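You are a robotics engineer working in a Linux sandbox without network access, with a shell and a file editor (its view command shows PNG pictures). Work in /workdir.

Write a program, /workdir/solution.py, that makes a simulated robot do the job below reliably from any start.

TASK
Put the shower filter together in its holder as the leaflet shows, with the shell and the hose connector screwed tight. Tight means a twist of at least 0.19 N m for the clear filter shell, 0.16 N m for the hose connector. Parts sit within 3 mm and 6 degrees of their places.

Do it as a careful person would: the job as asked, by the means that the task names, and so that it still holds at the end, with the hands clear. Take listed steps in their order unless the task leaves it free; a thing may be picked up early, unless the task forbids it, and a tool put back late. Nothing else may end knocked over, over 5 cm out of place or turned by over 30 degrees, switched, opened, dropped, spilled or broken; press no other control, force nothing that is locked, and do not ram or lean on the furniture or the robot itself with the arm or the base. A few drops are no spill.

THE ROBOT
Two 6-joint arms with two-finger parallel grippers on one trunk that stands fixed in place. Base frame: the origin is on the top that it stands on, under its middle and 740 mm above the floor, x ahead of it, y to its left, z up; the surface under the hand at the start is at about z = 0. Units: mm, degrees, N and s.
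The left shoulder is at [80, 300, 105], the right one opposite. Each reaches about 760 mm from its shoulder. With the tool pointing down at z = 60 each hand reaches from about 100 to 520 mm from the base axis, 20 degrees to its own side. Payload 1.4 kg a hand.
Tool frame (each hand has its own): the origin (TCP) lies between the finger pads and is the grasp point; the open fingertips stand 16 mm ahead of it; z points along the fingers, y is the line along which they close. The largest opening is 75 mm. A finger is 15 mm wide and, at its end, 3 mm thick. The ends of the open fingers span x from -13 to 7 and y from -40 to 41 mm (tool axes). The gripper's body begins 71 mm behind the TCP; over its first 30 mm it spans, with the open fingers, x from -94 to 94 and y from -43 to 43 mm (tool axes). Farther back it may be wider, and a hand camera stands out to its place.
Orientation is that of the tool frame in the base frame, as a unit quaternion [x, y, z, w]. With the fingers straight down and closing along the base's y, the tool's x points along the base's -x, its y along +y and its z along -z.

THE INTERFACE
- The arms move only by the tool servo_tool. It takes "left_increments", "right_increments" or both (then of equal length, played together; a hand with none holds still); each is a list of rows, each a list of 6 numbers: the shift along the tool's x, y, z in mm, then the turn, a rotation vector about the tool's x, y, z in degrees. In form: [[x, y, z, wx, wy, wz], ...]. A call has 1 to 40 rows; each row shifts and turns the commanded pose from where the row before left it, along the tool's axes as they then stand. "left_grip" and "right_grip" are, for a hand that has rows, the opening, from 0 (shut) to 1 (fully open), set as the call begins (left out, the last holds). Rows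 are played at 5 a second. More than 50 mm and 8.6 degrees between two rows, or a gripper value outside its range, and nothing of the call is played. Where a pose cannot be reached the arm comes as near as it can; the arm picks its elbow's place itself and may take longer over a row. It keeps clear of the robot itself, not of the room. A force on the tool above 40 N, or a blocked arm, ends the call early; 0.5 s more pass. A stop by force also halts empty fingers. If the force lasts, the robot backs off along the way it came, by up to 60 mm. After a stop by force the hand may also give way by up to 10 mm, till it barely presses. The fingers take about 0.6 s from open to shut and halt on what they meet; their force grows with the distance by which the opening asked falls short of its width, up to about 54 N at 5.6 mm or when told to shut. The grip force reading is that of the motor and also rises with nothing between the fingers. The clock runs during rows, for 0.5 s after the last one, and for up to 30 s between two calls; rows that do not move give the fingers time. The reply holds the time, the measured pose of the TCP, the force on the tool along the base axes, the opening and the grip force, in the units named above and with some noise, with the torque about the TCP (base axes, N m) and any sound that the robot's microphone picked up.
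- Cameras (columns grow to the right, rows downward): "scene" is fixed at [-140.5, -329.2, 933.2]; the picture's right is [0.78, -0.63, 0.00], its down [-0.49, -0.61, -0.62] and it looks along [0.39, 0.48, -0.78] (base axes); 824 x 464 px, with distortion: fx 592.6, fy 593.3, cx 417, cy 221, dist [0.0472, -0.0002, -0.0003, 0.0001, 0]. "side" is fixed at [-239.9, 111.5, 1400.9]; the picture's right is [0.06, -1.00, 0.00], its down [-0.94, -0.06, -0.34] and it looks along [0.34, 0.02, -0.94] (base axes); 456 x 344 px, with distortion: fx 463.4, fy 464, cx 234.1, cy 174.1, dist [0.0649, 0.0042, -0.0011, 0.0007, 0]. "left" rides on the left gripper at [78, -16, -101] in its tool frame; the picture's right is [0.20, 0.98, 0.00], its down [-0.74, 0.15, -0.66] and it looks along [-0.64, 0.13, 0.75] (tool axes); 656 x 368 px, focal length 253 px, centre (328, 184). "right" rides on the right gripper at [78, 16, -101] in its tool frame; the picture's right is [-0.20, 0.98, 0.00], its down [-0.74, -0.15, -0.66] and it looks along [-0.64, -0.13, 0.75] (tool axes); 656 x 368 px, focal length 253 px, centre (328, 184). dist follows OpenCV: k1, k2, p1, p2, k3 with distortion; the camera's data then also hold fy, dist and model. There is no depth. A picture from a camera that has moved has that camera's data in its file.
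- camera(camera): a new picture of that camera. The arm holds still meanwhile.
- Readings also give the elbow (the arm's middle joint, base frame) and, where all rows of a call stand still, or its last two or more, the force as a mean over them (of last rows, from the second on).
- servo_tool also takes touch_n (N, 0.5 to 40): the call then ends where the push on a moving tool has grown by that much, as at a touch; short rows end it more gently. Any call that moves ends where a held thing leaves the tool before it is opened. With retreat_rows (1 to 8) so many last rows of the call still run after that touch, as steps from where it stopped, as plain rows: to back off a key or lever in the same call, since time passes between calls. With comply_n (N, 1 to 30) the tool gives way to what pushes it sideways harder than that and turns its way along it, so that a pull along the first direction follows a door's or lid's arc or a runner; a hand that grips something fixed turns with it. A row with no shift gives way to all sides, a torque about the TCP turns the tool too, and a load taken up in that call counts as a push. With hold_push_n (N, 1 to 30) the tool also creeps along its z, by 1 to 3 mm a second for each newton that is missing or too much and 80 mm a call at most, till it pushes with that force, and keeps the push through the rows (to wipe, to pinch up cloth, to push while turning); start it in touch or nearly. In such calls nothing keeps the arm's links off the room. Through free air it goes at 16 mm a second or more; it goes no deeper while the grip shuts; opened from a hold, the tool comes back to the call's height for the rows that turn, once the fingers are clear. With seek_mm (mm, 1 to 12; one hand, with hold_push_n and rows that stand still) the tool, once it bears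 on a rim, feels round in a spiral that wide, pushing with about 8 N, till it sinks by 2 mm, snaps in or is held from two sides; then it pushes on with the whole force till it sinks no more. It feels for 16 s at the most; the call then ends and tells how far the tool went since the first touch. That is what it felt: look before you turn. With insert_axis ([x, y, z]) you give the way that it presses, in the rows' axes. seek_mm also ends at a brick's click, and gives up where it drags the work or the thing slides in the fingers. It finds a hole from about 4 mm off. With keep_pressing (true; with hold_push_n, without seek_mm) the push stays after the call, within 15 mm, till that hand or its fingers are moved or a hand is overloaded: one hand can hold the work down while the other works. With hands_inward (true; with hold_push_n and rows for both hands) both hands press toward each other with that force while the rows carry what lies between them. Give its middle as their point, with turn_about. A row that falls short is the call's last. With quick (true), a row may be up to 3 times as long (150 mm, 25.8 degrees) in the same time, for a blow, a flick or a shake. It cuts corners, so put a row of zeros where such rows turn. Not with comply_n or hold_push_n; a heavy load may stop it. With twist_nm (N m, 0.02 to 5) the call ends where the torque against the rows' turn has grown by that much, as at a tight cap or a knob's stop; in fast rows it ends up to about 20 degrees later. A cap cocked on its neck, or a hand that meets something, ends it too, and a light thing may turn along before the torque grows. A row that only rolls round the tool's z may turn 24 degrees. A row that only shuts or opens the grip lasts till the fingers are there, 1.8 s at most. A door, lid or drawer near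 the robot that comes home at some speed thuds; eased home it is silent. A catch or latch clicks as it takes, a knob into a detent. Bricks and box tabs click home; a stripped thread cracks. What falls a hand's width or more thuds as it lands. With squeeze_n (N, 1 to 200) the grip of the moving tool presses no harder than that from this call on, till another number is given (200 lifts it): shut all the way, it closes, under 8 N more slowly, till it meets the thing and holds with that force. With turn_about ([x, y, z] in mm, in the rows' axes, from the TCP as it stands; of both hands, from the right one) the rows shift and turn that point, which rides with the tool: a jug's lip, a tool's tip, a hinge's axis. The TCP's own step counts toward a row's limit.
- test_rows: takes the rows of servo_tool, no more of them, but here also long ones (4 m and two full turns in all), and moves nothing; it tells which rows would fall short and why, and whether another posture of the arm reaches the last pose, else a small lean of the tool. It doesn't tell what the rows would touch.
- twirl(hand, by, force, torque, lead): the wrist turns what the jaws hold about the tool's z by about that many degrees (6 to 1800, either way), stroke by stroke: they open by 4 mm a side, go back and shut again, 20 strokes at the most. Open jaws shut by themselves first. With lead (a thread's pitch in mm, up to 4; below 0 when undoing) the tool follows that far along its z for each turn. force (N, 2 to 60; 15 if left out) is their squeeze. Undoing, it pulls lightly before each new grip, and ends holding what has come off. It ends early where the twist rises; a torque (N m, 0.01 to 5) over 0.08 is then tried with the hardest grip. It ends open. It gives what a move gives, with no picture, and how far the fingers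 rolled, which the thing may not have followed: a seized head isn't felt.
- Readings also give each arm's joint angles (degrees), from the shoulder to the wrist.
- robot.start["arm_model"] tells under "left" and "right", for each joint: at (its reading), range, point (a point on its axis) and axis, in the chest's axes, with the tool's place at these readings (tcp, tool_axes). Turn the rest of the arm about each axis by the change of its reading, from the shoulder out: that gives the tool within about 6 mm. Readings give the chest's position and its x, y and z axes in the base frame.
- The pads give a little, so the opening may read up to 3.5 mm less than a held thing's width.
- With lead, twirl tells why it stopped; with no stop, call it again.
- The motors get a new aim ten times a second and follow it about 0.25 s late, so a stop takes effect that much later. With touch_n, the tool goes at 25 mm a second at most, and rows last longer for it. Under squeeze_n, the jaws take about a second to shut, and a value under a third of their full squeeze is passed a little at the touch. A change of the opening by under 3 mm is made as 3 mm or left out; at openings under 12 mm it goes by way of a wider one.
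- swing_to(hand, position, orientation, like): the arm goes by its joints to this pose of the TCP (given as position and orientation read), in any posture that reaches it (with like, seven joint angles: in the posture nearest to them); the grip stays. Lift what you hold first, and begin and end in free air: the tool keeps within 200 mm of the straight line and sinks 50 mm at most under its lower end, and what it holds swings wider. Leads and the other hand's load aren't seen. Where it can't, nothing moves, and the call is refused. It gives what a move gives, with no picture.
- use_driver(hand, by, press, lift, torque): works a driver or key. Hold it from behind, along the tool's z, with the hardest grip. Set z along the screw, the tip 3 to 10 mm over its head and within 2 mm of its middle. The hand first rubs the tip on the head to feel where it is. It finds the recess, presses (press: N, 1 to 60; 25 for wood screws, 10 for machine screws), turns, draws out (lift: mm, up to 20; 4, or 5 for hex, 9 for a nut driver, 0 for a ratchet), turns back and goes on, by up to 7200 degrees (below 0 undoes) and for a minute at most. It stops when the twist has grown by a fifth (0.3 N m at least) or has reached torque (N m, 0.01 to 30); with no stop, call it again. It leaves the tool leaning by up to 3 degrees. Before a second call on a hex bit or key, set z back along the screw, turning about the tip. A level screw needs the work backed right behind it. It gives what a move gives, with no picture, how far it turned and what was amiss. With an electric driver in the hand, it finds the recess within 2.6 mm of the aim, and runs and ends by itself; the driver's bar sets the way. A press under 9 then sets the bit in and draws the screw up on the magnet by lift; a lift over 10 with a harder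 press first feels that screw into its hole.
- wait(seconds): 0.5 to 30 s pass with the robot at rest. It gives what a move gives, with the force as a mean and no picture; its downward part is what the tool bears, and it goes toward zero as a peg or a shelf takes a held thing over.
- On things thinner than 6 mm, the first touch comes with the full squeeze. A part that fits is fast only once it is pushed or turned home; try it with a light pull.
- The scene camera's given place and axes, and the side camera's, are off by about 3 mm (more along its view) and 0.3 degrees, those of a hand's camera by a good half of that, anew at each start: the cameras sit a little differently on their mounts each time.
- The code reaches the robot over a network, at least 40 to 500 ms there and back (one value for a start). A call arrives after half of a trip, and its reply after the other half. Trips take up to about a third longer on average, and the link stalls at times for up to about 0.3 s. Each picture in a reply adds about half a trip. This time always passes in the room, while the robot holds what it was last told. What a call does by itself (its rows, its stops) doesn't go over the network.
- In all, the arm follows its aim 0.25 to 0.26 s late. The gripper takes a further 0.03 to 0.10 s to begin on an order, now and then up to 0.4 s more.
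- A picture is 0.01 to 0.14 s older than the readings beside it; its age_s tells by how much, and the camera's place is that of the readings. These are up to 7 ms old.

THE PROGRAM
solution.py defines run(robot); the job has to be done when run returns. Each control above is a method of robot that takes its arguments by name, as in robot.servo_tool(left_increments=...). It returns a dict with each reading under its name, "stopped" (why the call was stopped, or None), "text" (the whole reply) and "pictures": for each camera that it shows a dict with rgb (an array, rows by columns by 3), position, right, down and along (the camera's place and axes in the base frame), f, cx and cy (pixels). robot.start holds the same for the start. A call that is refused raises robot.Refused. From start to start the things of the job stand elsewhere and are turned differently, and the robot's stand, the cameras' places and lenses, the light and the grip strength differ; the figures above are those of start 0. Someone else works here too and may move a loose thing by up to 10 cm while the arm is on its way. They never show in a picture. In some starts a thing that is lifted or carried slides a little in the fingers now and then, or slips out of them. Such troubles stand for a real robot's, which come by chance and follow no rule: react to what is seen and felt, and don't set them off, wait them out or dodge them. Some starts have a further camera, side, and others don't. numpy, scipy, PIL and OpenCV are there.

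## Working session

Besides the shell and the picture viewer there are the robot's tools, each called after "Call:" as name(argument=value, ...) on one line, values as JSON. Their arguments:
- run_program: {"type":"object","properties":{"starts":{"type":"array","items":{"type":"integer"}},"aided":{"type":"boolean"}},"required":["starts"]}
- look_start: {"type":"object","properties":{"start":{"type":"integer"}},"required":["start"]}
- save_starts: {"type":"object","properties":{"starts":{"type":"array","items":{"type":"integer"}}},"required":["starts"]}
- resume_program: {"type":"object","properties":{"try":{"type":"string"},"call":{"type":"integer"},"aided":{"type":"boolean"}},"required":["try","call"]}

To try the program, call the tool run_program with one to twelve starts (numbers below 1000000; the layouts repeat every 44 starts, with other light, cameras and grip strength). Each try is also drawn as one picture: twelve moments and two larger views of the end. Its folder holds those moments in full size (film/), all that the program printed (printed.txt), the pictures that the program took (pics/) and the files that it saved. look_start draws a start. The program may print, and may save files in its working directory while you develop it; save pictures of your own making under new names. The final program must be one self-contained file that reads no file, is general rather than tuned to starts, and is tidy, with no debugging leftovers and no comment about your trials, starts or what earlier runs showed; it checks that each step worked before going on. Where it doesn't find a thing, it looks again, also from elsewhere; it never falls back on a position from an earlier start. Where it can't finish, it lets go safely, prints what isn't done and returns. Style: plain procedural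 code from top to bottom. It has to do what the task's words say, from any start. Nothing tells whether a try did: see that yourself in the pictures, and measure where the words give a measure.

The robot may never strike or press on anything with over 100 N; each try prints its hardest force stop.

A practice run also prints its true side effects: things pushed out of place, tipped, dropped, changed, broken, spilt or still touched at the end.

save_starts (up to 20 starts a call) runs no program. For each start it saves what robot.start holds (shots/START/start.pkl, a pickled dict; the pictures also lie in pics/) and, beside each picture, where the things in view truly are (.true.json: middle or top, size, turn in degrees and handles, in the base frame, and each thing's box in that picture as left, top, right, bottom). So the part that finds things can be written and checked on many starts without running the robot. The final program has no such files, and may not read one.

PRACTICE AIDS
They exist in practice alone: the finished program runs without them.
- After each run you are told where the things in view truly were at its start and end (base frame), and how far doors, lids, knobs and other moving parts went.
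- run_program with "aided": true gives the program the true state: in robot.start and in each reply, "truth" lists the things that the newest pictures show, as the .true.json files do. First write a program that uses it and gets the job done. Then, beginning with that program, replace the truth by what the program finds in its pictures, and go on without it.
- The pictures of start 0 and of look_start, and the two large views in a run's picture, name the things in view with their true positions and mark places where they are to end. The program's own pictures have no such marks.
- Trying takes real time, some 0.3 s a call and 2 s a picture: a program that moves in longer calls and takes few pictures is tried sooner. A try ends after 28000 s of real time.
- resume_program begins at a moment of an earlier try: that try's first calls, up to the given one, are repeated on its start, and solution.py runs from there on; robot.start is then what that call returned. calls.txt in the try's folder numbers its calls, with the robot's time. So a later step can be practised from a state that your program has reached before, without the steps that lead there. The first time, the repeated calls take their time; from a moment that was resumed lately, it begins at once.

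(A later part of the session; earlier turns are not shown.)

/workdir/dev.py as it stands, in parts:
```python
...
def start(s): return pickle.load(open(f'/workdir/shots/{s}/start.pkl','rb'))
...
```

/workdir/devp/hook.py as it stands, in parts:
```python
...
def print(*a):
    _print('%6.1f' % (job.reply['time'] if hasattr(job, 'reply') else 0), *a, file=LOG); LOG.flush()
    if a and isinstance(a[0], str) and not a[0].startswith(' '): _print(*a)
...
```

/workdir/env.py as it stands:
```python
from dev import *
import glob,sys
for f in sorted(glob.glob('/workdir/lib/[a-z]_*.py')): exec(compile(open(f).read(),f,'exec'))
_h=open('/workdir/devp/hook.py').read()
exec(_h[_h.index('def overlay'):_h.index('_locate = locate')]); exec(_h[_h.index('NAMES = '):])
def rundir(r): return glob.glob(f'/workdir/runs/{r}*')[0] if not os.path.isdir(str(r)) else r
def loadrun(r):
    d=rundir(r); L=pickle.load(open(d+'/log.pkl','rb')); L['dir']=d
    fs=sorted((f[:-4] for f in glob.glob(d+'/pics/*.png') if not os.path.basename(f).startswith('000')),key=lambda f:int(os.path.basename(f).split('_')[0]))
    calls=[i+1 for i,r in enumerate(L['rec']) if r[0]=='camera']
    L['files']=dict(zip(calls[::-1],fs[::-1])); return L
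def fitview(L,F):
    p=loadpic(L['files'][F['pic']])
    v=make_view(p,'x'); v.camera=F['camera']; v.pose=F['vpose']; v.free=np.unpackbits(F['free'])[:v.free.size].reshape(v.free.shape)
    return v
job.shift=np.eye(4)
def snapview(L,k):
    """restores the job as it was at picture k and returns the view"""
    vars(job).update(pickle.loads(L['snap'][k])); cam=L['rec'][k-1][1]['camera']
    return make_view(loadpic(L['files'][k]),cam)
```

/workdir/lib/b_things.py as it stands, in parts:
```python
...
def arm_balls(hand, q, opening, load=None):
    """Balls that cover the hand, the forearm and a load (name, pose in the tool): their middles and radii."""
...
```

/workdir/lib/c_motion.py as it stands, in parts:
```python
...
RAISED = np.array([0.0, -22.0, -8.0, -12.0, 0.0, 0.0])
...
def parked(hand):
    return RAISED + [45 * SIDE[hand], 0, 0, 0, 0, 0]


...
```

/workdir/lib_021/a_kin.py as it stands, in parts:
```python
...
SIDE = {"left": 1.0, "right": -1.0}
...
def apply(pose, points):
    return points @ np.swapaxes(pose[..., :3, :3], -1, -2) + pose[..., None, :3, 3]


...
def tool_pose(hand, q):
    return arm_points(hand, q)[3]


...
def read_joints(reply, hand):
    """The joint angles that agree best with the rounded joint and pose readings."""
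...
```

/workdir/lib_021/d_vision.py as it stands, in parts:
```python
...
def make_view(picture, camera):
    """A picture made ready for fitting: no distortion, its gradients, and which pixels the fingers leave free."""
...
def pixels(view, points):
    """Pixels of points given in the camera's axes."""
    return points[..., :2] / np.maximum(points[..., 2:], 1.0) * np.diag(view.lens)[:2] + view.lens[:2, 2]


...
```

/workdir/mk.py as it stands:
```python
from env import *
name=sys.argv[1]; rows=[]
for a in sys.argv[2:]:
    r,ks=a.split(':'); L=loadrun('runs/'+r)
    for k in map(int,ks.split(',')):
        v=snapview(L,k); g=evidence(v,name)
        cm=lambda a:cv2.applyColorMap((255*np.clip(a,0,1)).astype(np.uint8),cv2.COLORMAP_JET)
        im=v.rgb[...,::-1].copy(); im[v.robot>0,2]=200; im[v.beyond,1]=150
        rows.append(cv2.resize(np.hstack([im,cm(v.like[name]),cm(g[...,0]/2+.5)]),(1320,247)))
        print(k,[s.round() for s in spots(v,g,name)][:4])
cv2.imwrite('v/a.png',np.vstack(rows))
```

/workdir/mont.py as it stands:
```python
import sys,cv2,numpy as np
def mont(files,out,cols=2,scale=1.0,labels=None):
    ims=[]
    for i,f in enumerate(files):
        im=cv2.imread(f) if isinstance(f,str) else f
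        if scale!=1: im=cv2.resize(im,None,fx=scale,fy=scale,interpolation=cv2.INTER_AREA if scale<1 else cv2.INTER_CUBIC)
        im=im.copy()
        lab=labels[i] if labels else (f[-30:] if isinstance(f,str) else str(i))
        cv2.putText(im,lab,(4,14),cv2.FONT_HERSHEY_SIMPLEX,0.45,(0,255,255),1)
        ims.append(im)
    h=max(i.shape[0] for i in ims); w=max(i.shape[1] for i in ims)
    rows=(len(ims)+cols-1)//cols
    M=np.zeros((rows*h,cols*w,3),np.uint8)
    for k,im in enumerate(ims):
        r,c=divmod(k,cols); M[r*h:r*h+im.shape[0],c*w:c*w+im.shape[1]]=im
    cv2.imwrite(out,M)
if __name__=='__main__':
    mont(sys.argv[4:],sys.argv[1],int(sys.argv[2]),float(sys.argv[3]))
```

View /workdir/v/a.png

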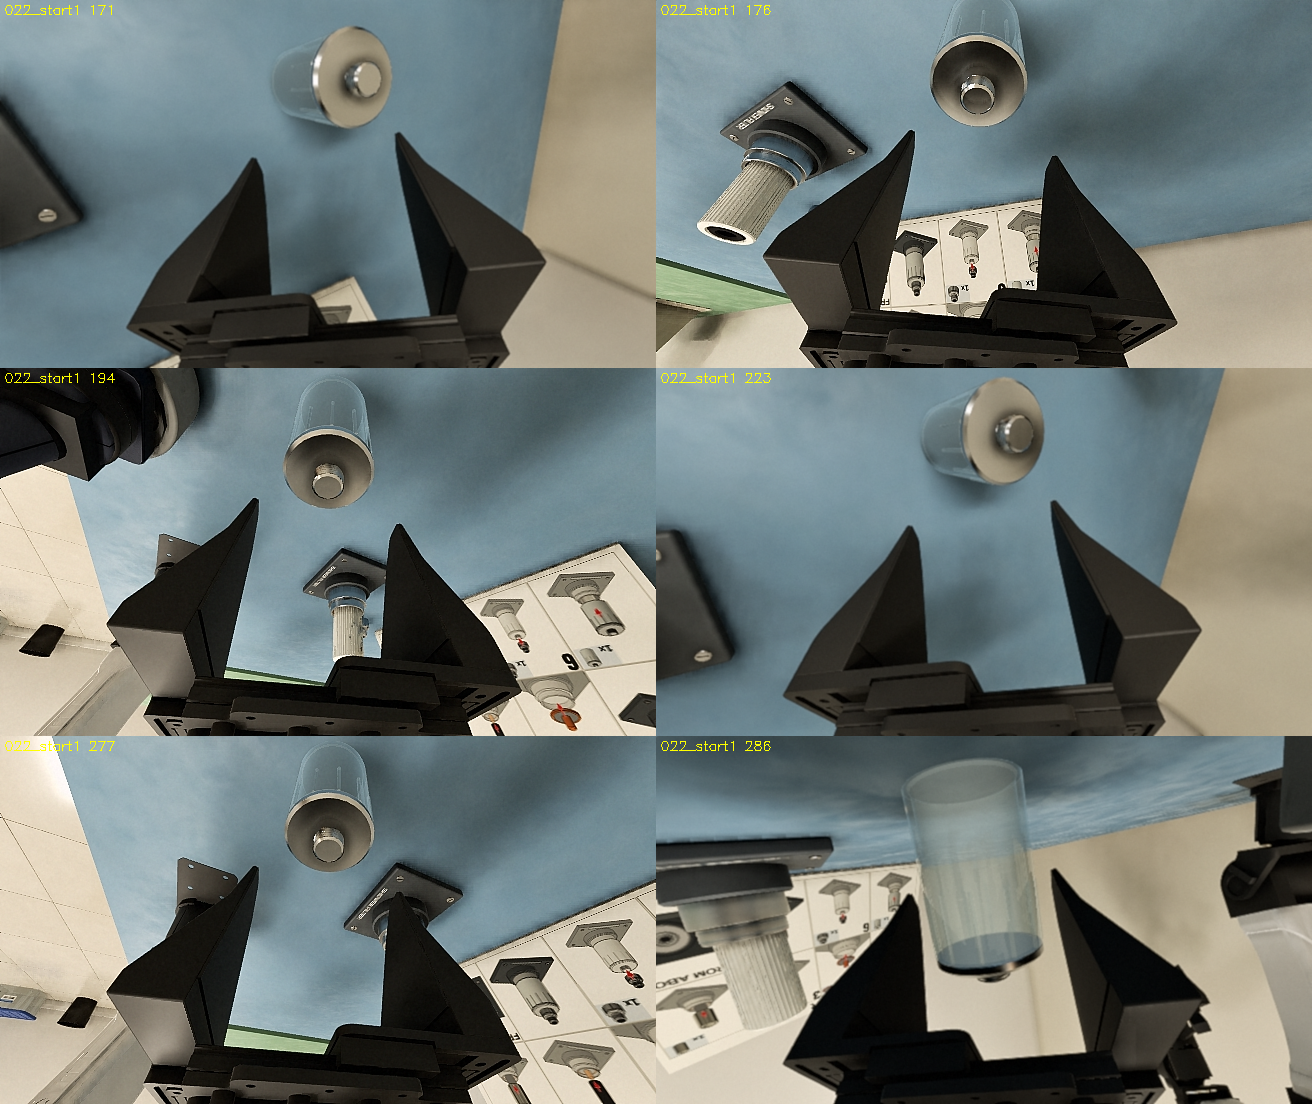

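```bash
cd /workdir && cat dev.py | head -40; cat > top.py <<'E'
from env import *
ims=[];lab=[]
for s in map(int,sys.argv[1:]):
    st=pickle.load(open(f'shots/{s}/start.pkl','rb'))
    acc=np.zeros((260,300,3),np.uint8)
    X,Y=np.meshgrid(np.linspace(1000,-300,260),np.linspace(750,-750,300),indexing='ij')
    P=np.stack([X,Y,0*X],-1)
    for cam in ('side','scene'):
        if cam not in st['pictures']: continue
        v=make_view(st['pictures'][cam],cam)
        pc=apply(inv(v.pose),P.reshape(-1,3)).reshape(P.shape); uv=pixels(v,pc).astype(np.float32)
        im=cv2.remap(v.rgb[...,::-1].copy(),uv,None,cv2.INTER_LINEAR)
        m=(im.sum(-1)>0)&(pc[...,2]>10); acc[m]=im[m]
    for x in range(-200,1001,200): acc[int((1000-x)/1300*259),::4]=(0,0,255)
    for y in range(-600,601,200): acc[::4,int((750-y)/1500*299)]=(0,0,255)
    ims.append(acc); lab.append(str(s))
mont(ims,'v/a.png',4,labels=lab)
E
python3 top.py 0 1 2 3 4 5 6 7 8 9 10 11 20 30 40 43
```

```text
import pickle,json,os,cv2,numpy as np
from scipy.spatial.transform import Rotation as Rot
from mont import mont
np.set_printoptions(precision=2,suppress=True,linewidth=200)
def start(s): return pickle.load(open(f'/workdir/shots/{s}/start.pkl','rb'))
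def truth(s):
    T={}
    for c in ['scene','side','left','right']:
        f=f'/workdir/shots/{s}/pics/000_{c}.true.json'
        if os.path.exists(f):
            for t in json.load(open(f))['things']: T[t['name']]=t
    return T
def loadpic(path):
    p=json.load(open(path+'.json'))
    for k in ('position','right','down','along','dist'):
        if k in p: p[k]=np.array(p[k],float)
    p['rgb']=cv2.imread(path+'.png')[:,:,::-1].copy()
    return p
def proj(p,X):
    c=(np.asarray(X,float)-p['position'])@np.array([p['right'],p['down'],p['along']]).T
    x,y=c[...,0]/c[...,2],c[...,1]/c[...,2]
    if 'dist' in p:
        k1,k2,p1,p2,k3=p['dist'];r2=x*x+y*y;g=1+k1*r2+k2*r2*r2
        x,y=x*g+2*p1*x*y+p2*(r2+2*x*x),y*g+p1*(r2+2*y*y)+2*p2*x*y
    return np.stack([p['cx']+p['f']*x,p['cy']+p.get('fy',p['f'])*y],-1)
def ortho(p,x0,x1,y0,y1,z,res):
    X,Y=np.meshgrid(np.arange(x1,x0,-res),np.arange(y1,y0,-res),indexing='ij')
    uv=proj(p,np.stack([X,Y,np.full_like(X,z,dtype=float)],-1)).astype(np.float32)
    return cv2.remap(p['rgb'],uv[...,0],uv[...,1],cv2.INTER_LINEAR)
def bgr(im): return np.ascontiguousarray(im[:,:,::-1])
```

View /workdir/v/a.png

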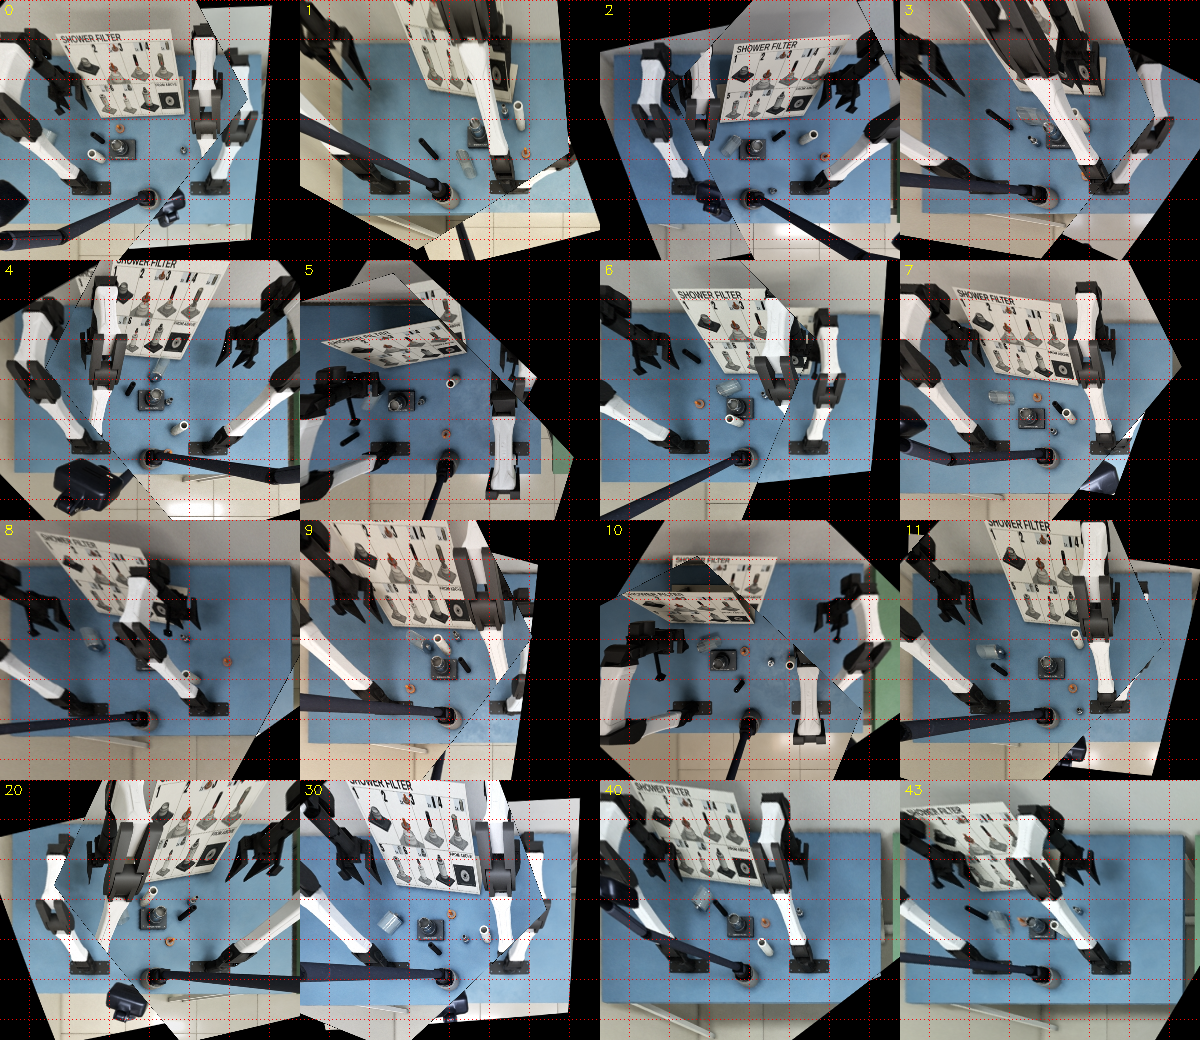

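```bash
cd /workdir && grep -l "leant" runs/*/log.txt runs/*/calls.txt 2>/dev/null; cat > w1.py <<'E'
from env import *
H={}
for f in ('holders_0.pkl','holders_22.pkl'): H.update(pickle.load(open(f,'rb')))
print({s:(v[:2,3].round(-1).tolist() if hasattr(v,'shape') and v.shape==(4,4) else v) for s,v in H.items()})
for r in sorted(glob.glob('runs/02*')):
    L=pickle.load(open(r+'/log.pkl','rb'))
    best=[-1e9,-1e9,0,0]
    for i,(k,kw,out) in enumerate(L['rec']):
        if 'leant' in out.get('text','') or 'touch' in out.get('text',''): print(r,i+1,[l for l in out['text'].split('\n') if 'leant' in l or 'touch' in l])
        for h in SIDE:
            if h+'_position' in out and h+'_joint angles' in out:
                q=read_joints(out,h); m,rad=arm_balls(h,q,75.)
                y=(m[:,1]+rad).max(); x=(m[:,0]+rad).max()
                if y>best[0]: best[0]=y; best[2]=i+1
                if x>best[1]: best[1]=x; best[3]=i+1
    print(r,np.round(best))
for h in ['left']:
    m,rad=arm_balls(h,parked(h),75.); print('parked',(m[:,1]+rad).max(), tool_pose(h,parked(h))[:3,3])
    for swing, way in ((-75, 1), (-35, 1), (10, 1), (55, -1), (-100, -1), (-55, -1), (-10, -1)):
        q=RAISED + [swing * SIDE[h], 0, 0, 0, -38 * way * SIDE[h], 90 * way * SIDE[h]]
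        m,rad=arm_balls(h,q,75.); print(swing,way,(m[:,1]+rad).max(),(m[:,0]+rad).max())
L=pickle.load(open('runs/022_start1/log.pkl','rb'))
out=L['rec'][455][2]; q=read_joints(out,'left'); print(q); m,rad=arm_balls('left',q,75.); k=(m[:,1]+rad).argsort()[-6:]; print(k,len(m),m[k],rad[k])
E
python3 w1.py; cat runs/022_start1/calls.txt | sed -n 453,459p | cut -c1-300
```

```text
runs/022_start1/log.txt
{0: (array([[  1.  ,  -0.03,   0.  , 250.63],
       [  0.03,   1.  ,   0.  , 136.01],
       [  0.  ,   0.  ,   1.  ,   0.  ],
       [  0.  ,   0.  ,   0.  ,   1.  ]]), np.float64(1.0709502455923292)), 1: (array([[   1.  ,    0.03,    0.  ,  301.06],
       [  -0.03,    1.  ,    0.  , -155.43],
       [   0.  ,    0.  ,    1.  ,    0.  ],
       [   0.  ,    0.  ,    0.  ,    1.  ]]), np.float64(0.8226630205578274)), 2: (array([[  0.99,  -0.12,   0.  , 251.39],
       [  0.12,   0.99,   0.  , -12.87],
       [  0.  ,   0.  ,   1.  ,   0.  ],
       [  0.  ,   0.  ,   0.  ,   1.  ]]), np.float64(1.0044702170954811)), 3: (array([[  1.  ,  -0.03,   0.  , 301.11],
       [  0.03,   1.  ,   0.  , -56.71],
       [  0.  ,   0.  ,   1.  ,  -0.  ],
       [  0.  ,   0.  ,   0.  ,   1.  ]]), np.float64(0.6586697978112432)), 4: (array([[  0.99,  -0.12,   0.  , 298.29],
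       [  0.12,   0.99,   0.  ,  -9.63],
       [  0.  ,   0.  ,   1.  ,  -0.  ],
       [  0.  ,   0.  ,   0.  ,   1.  ]]), np.float64(1.0580147910118103)), 5: (array([[  1.  ,   0.08,   0.  , 299.97],
       [ -0.08,   1.  ,   0.  , 238.63],
       [  0.  ,   0.  ,   1.  ,   0.  ],
       [  0.  ,   0.  ,   0.  ,   1.  ]]), np.float64(1.240480857955085)), 6: (array([[  1.  ,  -0.1 ,   0.  , 248.5 ],
       [  0.1 ,   1.  ,   0.  ,  46.77],
       [  0.  ,   0.  ,   1.  ,   0.  ],
       [  0.  ,   0.  ,   0.  ,   1.  ]]), np.float64(1.1921114921569824)), 7: (array([[  1.  ,   0.05,   0.  , 204.41],
       [ -0.05,   1.  ,   0.  ,  89.55],
       [  0.  ,   0.  ,   1.  ,   0.  ],
       [  0.  ,   0.  ,   0.  ,   1.  ]]), np.float64(1.2480201898680794)), 8: (array([[  1.  ,   0.03,   0.  , 304.6 ],
       [ -0.03,   1.  ,   0.  , -18.71],
       [  0.  ,   0.  ,   1.  ,   0.  ],
       [  0.  ,   0.  ,   0.  ,   1.  ]]), np.float64(0.8394147747092777)), 9: (array([[  1.  ,   0.  ,   0.  , 248.81],
       [  0.  ,   1.  ,   0.  ,  37.36],
       [  0.  ,   0.  ,   1.  ,   0.  ],
       [  0.  ,   0.  ,   0.  ,   1.  ]]), np.float64(1.1558612876468235)), 10: (array([[  1.  ,  -0.03,   0.  , 302.77],
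       [  0.03,   1.  ,   0.  , 132.22],
       [  0.  ,   0.  ,   1.  ,   0.  ],
       [  0.  ,   0.  ,   0.  ,   1.  ]]), np.float64(1.2247911450597975)), 11: (array([[  1.  ,   0.08,   0.  , 257.61],
       [ -0.08,   1.  ,   0.  ,  -9.53],
       [  0.  ,   0.  ,   1.  ,   0.  ],
       [  0.  ,   0.  ,   0.  ,   1.  ]]), np.float64(1.3339685975180733)), 12: (array([[  1.  ,   0.03,   0.  , 254.34],
       [ -0.03,   1.  ,   0.  ,  86.9 ],
       [  0.  ,   0.  ,   1.  ,   0.  ],
       [  0.  ,   0.  ,   0.  ,   1.  ]]), np.float64(0.7295475978983773)), 13: (array([[  1.  ,   0.  ,   0.  , 307.4 ],
       [  0.  ,   1.  ,   0.  ,  41.23],
       [  0.  ,   0.  ,   1.  ,  -0.  ],
       [  0.  ,   0.  ,   0.  ,   1.  ]]), np.float64(1.352104663848877)), 14: (array([[  1.  ,   0.  ,   0.  , 308.21],
       [  0.  ,   1.  ,   0.  ,  46.68],
       [  0.  ,   0.  ,   1.  ,   0.  ],
       [  0.  ,   0.  ,   0.  ,   1.  ]]), np.float64(1.2232715664969551)), 15: (array([[   1.  ,    0.  ,    0.  ,  306.37],
       [   0.  ,    1.  ,    0.  , -160.13],
       [   0.  ,    0.  ,    1.  ,    0.  ],
       [   0.  ,    0.  ,    0.  ,    1.  ]]), np.float64(1.0161792933940887)), 16: (array([[  1.  ,   0.08,   0.  , 299.34],
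       [ -0.08,   1.  ,   0.  ,  34.9 ],
       [  0.  ,   0.  ,   1.  ,   0.  ],
       [  0.  ,   0.  ,   0.  ,   1.  ]]), np.float64(1.0445745878749424)), 17: (array([[  1.  ,   0.05,   0.  , 304.12],
       [ -0.05,   1.  ,   0.  , -56.3 ],
       [  0.  ,   0.  ,   1.  ,  -0.  ],
       [  0.  ,   0.  ,   0.  ,   1.  ]]), np.float64(1.2020515203475952)), 18: (array([[  1.  ,   0.05,   0.  , 252.84],
       [ -0.05,   1.  ,   0.  ,  -4.38],
       [  0.  ,   0.  ,   1.  ,  -0.  ],
       [  0.  ,   0.  ,   0.  ,   1.  ]]), np.float64(1.2441677082909477)), 19: (array([[  1.  ,   0.1 ,   0.  , 310.83],
       [ -0.1 ,   1.  ,   0.  ,  42.39],
       [  0.  ,   0.  ,   1.  ,   0.  ],
       [  0.  ,   0.  ,   0.  ,   1.  ]]), np.float64(1.1378456049495274)), 20: (array([[  1.  ,  -0.03,   0.  , 302.31],
       [  0.03,   1.  ,   0.  , -11.37],
       [  0.  ,   0.  ,   1.  ,  -0.  ],
       [  0.  ,   0.  ,   0.  ,   1.  ]]), np.float64(1.061278718577491)), 21: (array([[  1.  ,   0.08,   0.  , 297.75],
       [ -0.08,   1.  ,   0.  ,  41.14],
       [  0.  ,   0.  ,   1.  ,   0.  ],
       [  0.  ,   0.  ,   0.  ,   1.  ]]), np.float64(1.370432591173384)), 22: (array([[  1.  ,  -0.03,   0.  , 300.76],
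       [  0.03,   1.  ,   0.  , -68.36],
       [  0.  ,   0.  ,   1.  ,   0.  ],
       [  0.  ,   0.  ,   0.  ,   1.  ]]), np.float64(1.2756696038775974)), 23: (array([[  1.  ,  -0.03,   0.  , 306.31],
       [  0.03,   1.  ,   0.  ,  90.07],
       [  0.  ,   0.  ,   1.  ,  -0.  ],
       [  0.  ,   0.  ,   0.  ,   1.  ]]), np.float64(1.230868059264289)), 24: (array([[  1.  ,   0.  ,   0.  , 245.51],
       [  0.  ,   1.  ,   0.  ,  92.08],
       [  0.  ,   0.  ,   1.  ,   0.  ],
       [  0.  ,   0.  ,   0.  ,   1.  ]]), np.float64(0.9855349716875288)), 25: (array([[  1.  ,  -0.03,   0.  , 304.62],
       [  0.03,   1.  ,   0.  , 137.53],
       [  0.  ,   0.  ,   1.  ,   0.  ],
       [  0.  ,   0.  ,   0.  ,   1.  ]]), np.float64(0.7739485793643528)), 26: (array([[  1.  ,  -0.03,   0.  , 307.17],
       [  0.03,   1.  ,   0.  ,  -4.08],
       [  0.  ,   0.  ,   1.  ,  -0.  ],
       [  0.  ,   0.  ,   0.  ,   1.  ]]), np.float64(1.3101577390564811)), 27: (array([[  1.  ,  -0.03,   0.  , 300.86],
       [  0.03,   1.  ,   0.  ,  40.02],
       [  0.  ,   0.  ,   1.  ,   0.  ],
       [  0.  ,   0.  ,   0.  ,   1.  ]]), np.float64(1.2730204044448006)), 28: (array([[  1.  ,   0.03,   0.  , 301.05],
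       [ -0.03,   1.  ,   0.  ,  94.96],
       [  0.  ,   0.  ,   1.  ,   0.  ],
       [  0.  ,   0.  ,   0.  ,   1.  ]]), np.float64(1.1032203017340767)), 29: (array([[  1.  ,  -0.03,   0.  , 304.71],
       [  0.03,   1.  ,   0.  ,  88.  ],
       [  0.  ,   0.  ,   1.  ,   0.  ],
       [  0.  ,   0.  ,   0.  ,   1.  ]]), np.float64(1.264131444560157)), 30: (array([[  1.  ,   0.05,   0.  , 246.84],
       [ -0.05,   1.  ,   0.  ,  93.26],
       [  0.  ,   0.  ,   1.  ,  -0.  ],
       [  0.  ,   0.  ,   0.  ,   1.  ]]), np.float64(1.0753963767157662)), 31: (array([[  1.  ,   0.  ,   0.  , 256.76],
       [  0.  ,   1.  ,   0.  ,  90.37],
       [  0.  ,   0.  ,   1.  ,   0.  ],
       [  0.  ,   0.  ,   0.  ,   1.  ]]), np.float64(1.1157718478308785)), 32: (array([[  1.  ,  -0.03,   0.  , 301.09],
       [  0.03,   1.  ,   0.  ,  39.78],
       [  0.  ,   0.  ,   1.  ,   0.  ],
       [  0.  ,   0.  ,   0.  ,   1.  ]]), np.float64(1.1616565166579353)), 33: (array([[  1.  ,   0.  ,   0.  , 304.08],
       [  0.  ,   1.  ,   0.  , 139.2 ],
       [  0.  ,   0.  ,   1.  ,   0.  ],
       [  0.  ,   0.  ,   0.  ,   1.  ]]), np.float64(0.8183518407079908)), 34: (array([[  1.  ,  -0.03,   0.  , 302.49],
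       [  0.03,   1.  ,   0.  , 141.09],
       [  0.  ,   0.  ,   1.  ,   0.  ],
       [  0.  ,   0.  ,   0.  ,   1.  ]]), np.float64(1.3399403982692295)), 35: (array([[  1.  ,   0.05,   0.  , 246.22],
       [ -0.05,   1.  ,   0.  ,  93.66],
       [  0.  ,   0.  ,   1.  ,   0.  ],
       [  0.  ,   0.  ,   0.  ,   1.  ]]), np.float64(1.0622879558139378)), 36: (array([[  1.  ,   0.  ,   0.  , 255.9 ],
       [  0.  ,   1.  ,   0.  ,  89.11],
       [  0.  ,   0.  ,   1.  ,   0.  ],
       [  0.  ,   0.  ,   0.  ,   1.  ]]), np.float64(0.8281690357791053)), 37: (array([[  0.98,   0.17,   0.  , 306.34],
       [ -0.17,   0.98,   0.  , 136.17],
       [  0.  ,   0.  ,   1.  ,   0.  ],
       [  0.  ,   0.  ,   0.  ,   1.  ]]), np.float64(0.425296207997534)), 38: (array([[   1.  ,    0.05,    0.  ,  298.38],
       [  -0.05,    1.  ,    0.  , -162.32],
       [   0.  ,    0.  ,    1.  ,    0.  ],
       [   0.  ,    0.  ,    0.  ,    1.  ]]), np.float64(0.8671767711639404)), 39: (array([[  1.  ,  -0.03,   0.  , 301.45],
       [  0.03,   1.  ,   0.  ,  90.81],
       [  0.  ,   0.  ,   1.  ,   0.  ],
       [  0.  ,   0.  ,   0.  ,   1.  ]]), np.float64(1.2578385053740608)), 40: (array([[  0.98,   0.17,   0.  , 256.6 ],
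       [ -0.17,   0.98,   0.  ,  42.51],
       [  0.  ,   0.  ,   1.  ,   0.  ],
       [  0.  ,   0.  ,   0.  ,   1.  ]]), np.float64(1.0400329523616367)), 41: (array([[  1.  ,   0.  ,   0.  , 303.7 ],
       [  0.  ,   1.  ,   0.  ,  38.74],
       [  0.  ,   0.  ,   1.  ,  -0.  ],
       [  0.  ,   0.  ,   0.  ,   1.  ]]), np.float64(1.068549633026123)), 42: (array([[  0.99,   0.15,   0.  , 307.06],
       [ -0.15,   0.99,   0.  , -61.51],
       [  0.  ,   0.  ,   1.  ,   0.  ],
       [  0.  ,   0.  ,   0.  ,   1.  ]]), np.float64(1.2750667511092293)), 43: (array([[  1.  ,   0.05,   0.  , 245.37],
       [ -0.05,   1.  ,   0.  ,  39.2 ],
       [  0.  ,   0.  ,   1.  ,   0.  ],
       [  0.  ,   0.  ,   0.  ,   1.  ]]), np.float64(0.7939912790722317))}
runs/020_start7 [360. 284.   9.  65.]
runs/021_start1 [524. 551. 601.  27.]
runs/021_start13 [525. 545. 165.   1.]
runs/021_start4 [523. 568.  13.  25.]
runs/021_start5 [598. 580. 254.  33.]
runs/021_start6 [608. 597. 189.  68.]
runs/021_start9 [520. 544.   2.   1.]
runs/022_start1 456 ['the left forearm leant on something, up to 19 N']
runs/022_start1 461 ['the left forearm leant on something, up to 7 N']
runs/022_start1 463 ['the left forearm leant on something, up to 4 N']
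runs/022_start1 [623. 561. 461. 456.]
runs/022_start10 [538. 545. 166.   1.]
runs/022_start11 [520. 544.  13.   1.]
runs/022_start13 [602. 545. 207.   1.]
runs/022_start5 [556. 580.  65.  33.]
runs/022_start9 [594. 545. 158.   1.]
parked 522.5022465062859 [223.61 463.61 316.22]
-75 1 428.20781985976845 151.70217160624026
-35 1 397.2529672026465 262.16770585019555
10 1 375.0173564108936 345.0445588510301
55 -1 598.0611078958708 213.3625616254283
-100 -1 429.69753100648313 191.39668859873038
-55 -1 416.62793490962594 331.7734346349561
-10 -1 431.3966885987303 345.0445588510301
[ 32.54  41.92 -42.28 -23.29  -3.98  54.3 ]
[28 29 30 31 10 49] 57 [[524.46 597.8  239.48]
 [501.3  600.29 230.4 ]
 [477.21 602.88 220.96]
 [454.05 605.36 211.89]
 [452.05 605.77 188.16]
 [501.59 581.72 318.5 ]] [14. 14. 14. 14. 14. 41.]
453 1110.4 s servo_tool
454 1110.7 s camera
455 1120.0 s servo_tool
456 1124.2 s servo_tool
457 1128.7 s servo_tool
458 1133.6 s servo_tool
459 1133.8 s camera
```

```bash
cd /workdir && python3 mk.py shell 022_start1:171,176,194,277,447; cat rec.py | head -50; cat shp.py | head -30
```

```text
171 [array([298., 139.,   0.]), array([265., 518.,   0.]), array([333., 524.,   0.]), array([414., 527.,   0.])]
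176 [array([327.,  82.,   0.]), array([285.,  83.,   0.]), array([325., 125.,   0.]), array([306.,  41.,   0.])]
194 [array([  -1., -236.,    0.]), array([154.,   2.,   0.]), array([185.,  40.,   0.]), array([564., 108.,   0.])]
277 [array([170., -86.,   0.]), array([  -7., -280.,    0.]), array([124., -75.,   0.]), array([182., -40.,   0.])]
447 [array([171., -86.,   0.]), array([  -9., -282.,    0.]), array([124., -85.,   0.]), array([148., -44.,   0.])]
from env import *
import builtins
name=sys.argv[1]
for a in sys.argv[2:]:
    L=loadrun('runs/'+a)
    for k in sorted(L['snap']):
        v=snapview(L,k)
        T=[t for t in L['rec'][k-1][2].get('truth',[]) if NAMES.get(t['name'])==name]
        p,sc=detect(name,[v])
        print(f"{k}{v.camera[0]}:{sc:.2f}/{norm(middle_of(name,p)[:2]-job.shift[:2,3]-T[0]['centre'][:2]) if T and p is not None else -1:.0f}",end=' ')
    print()
# per-feature edge residuals for fits, with the pose refitted under tight constraints
from env import *
import collections
name=sys.argv[1]; caller=sys.argv[2]; acc=collections.defaultdict(list)
for r in sys.argv[3:]:
    L=loadrun(r)
    for k,F in enumerate(L['fits']):
        if F['name']!=name or F['caller']!=caller or F['support']<0.3 or F['pose'][2,2]<0.95: continue
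        v=fitview(L,F); P=F['expected'].copy()
        if caller=='fit_on_table': P=frame([*F['pose'][:2,3],0]); sp=[8,8,.01,.01,.01,.01]
        elif caller=='see_seated': sp=[.5,.5,.01,.01,.01,.01]
        else: P=F['pose']; sp=F['spread']
        fit=refine(v,name,P,P,sp,F['others'])
        pl,uv,n,t=traced(v,name,fit.pose,F['others']); s,w=nearest_edges(v,uv,n,t,2.5)
        d=norm(apply(inv(v.pose)@fit.pose,pl),axis=1); rr=np.hypot(*pl[:,:2].T).round(1)
        eye=(inv(fit.pose)@v.pose)[:3,3]; near=(pl[:,:2]@eye[:2]>0)
        for i in range(len(pl)):
            ring=any(abs(pl[i,2]-z)<1e-6 and abs(rr[i]-r)<.06 for z,r,_,_ in SHAPES[name].rings)
            acc[(('ring',round(pl[i,2],1),rr[i],'near' if near[i] else 'far') if ring else ('wall',0,rr[i],''))].append((s[i]*d[i]/v.lens[0,0],w[i]))
for k in sorted(acc):
    a=np.array(acc[k]); g=a[a[:,1]>.25]
    print(k,len(a),'w %.2f'%a[:,1].mean(),'out mm',np.percentile(g[:,0],[25,50,75]).round(2) if len(g) else '')
```

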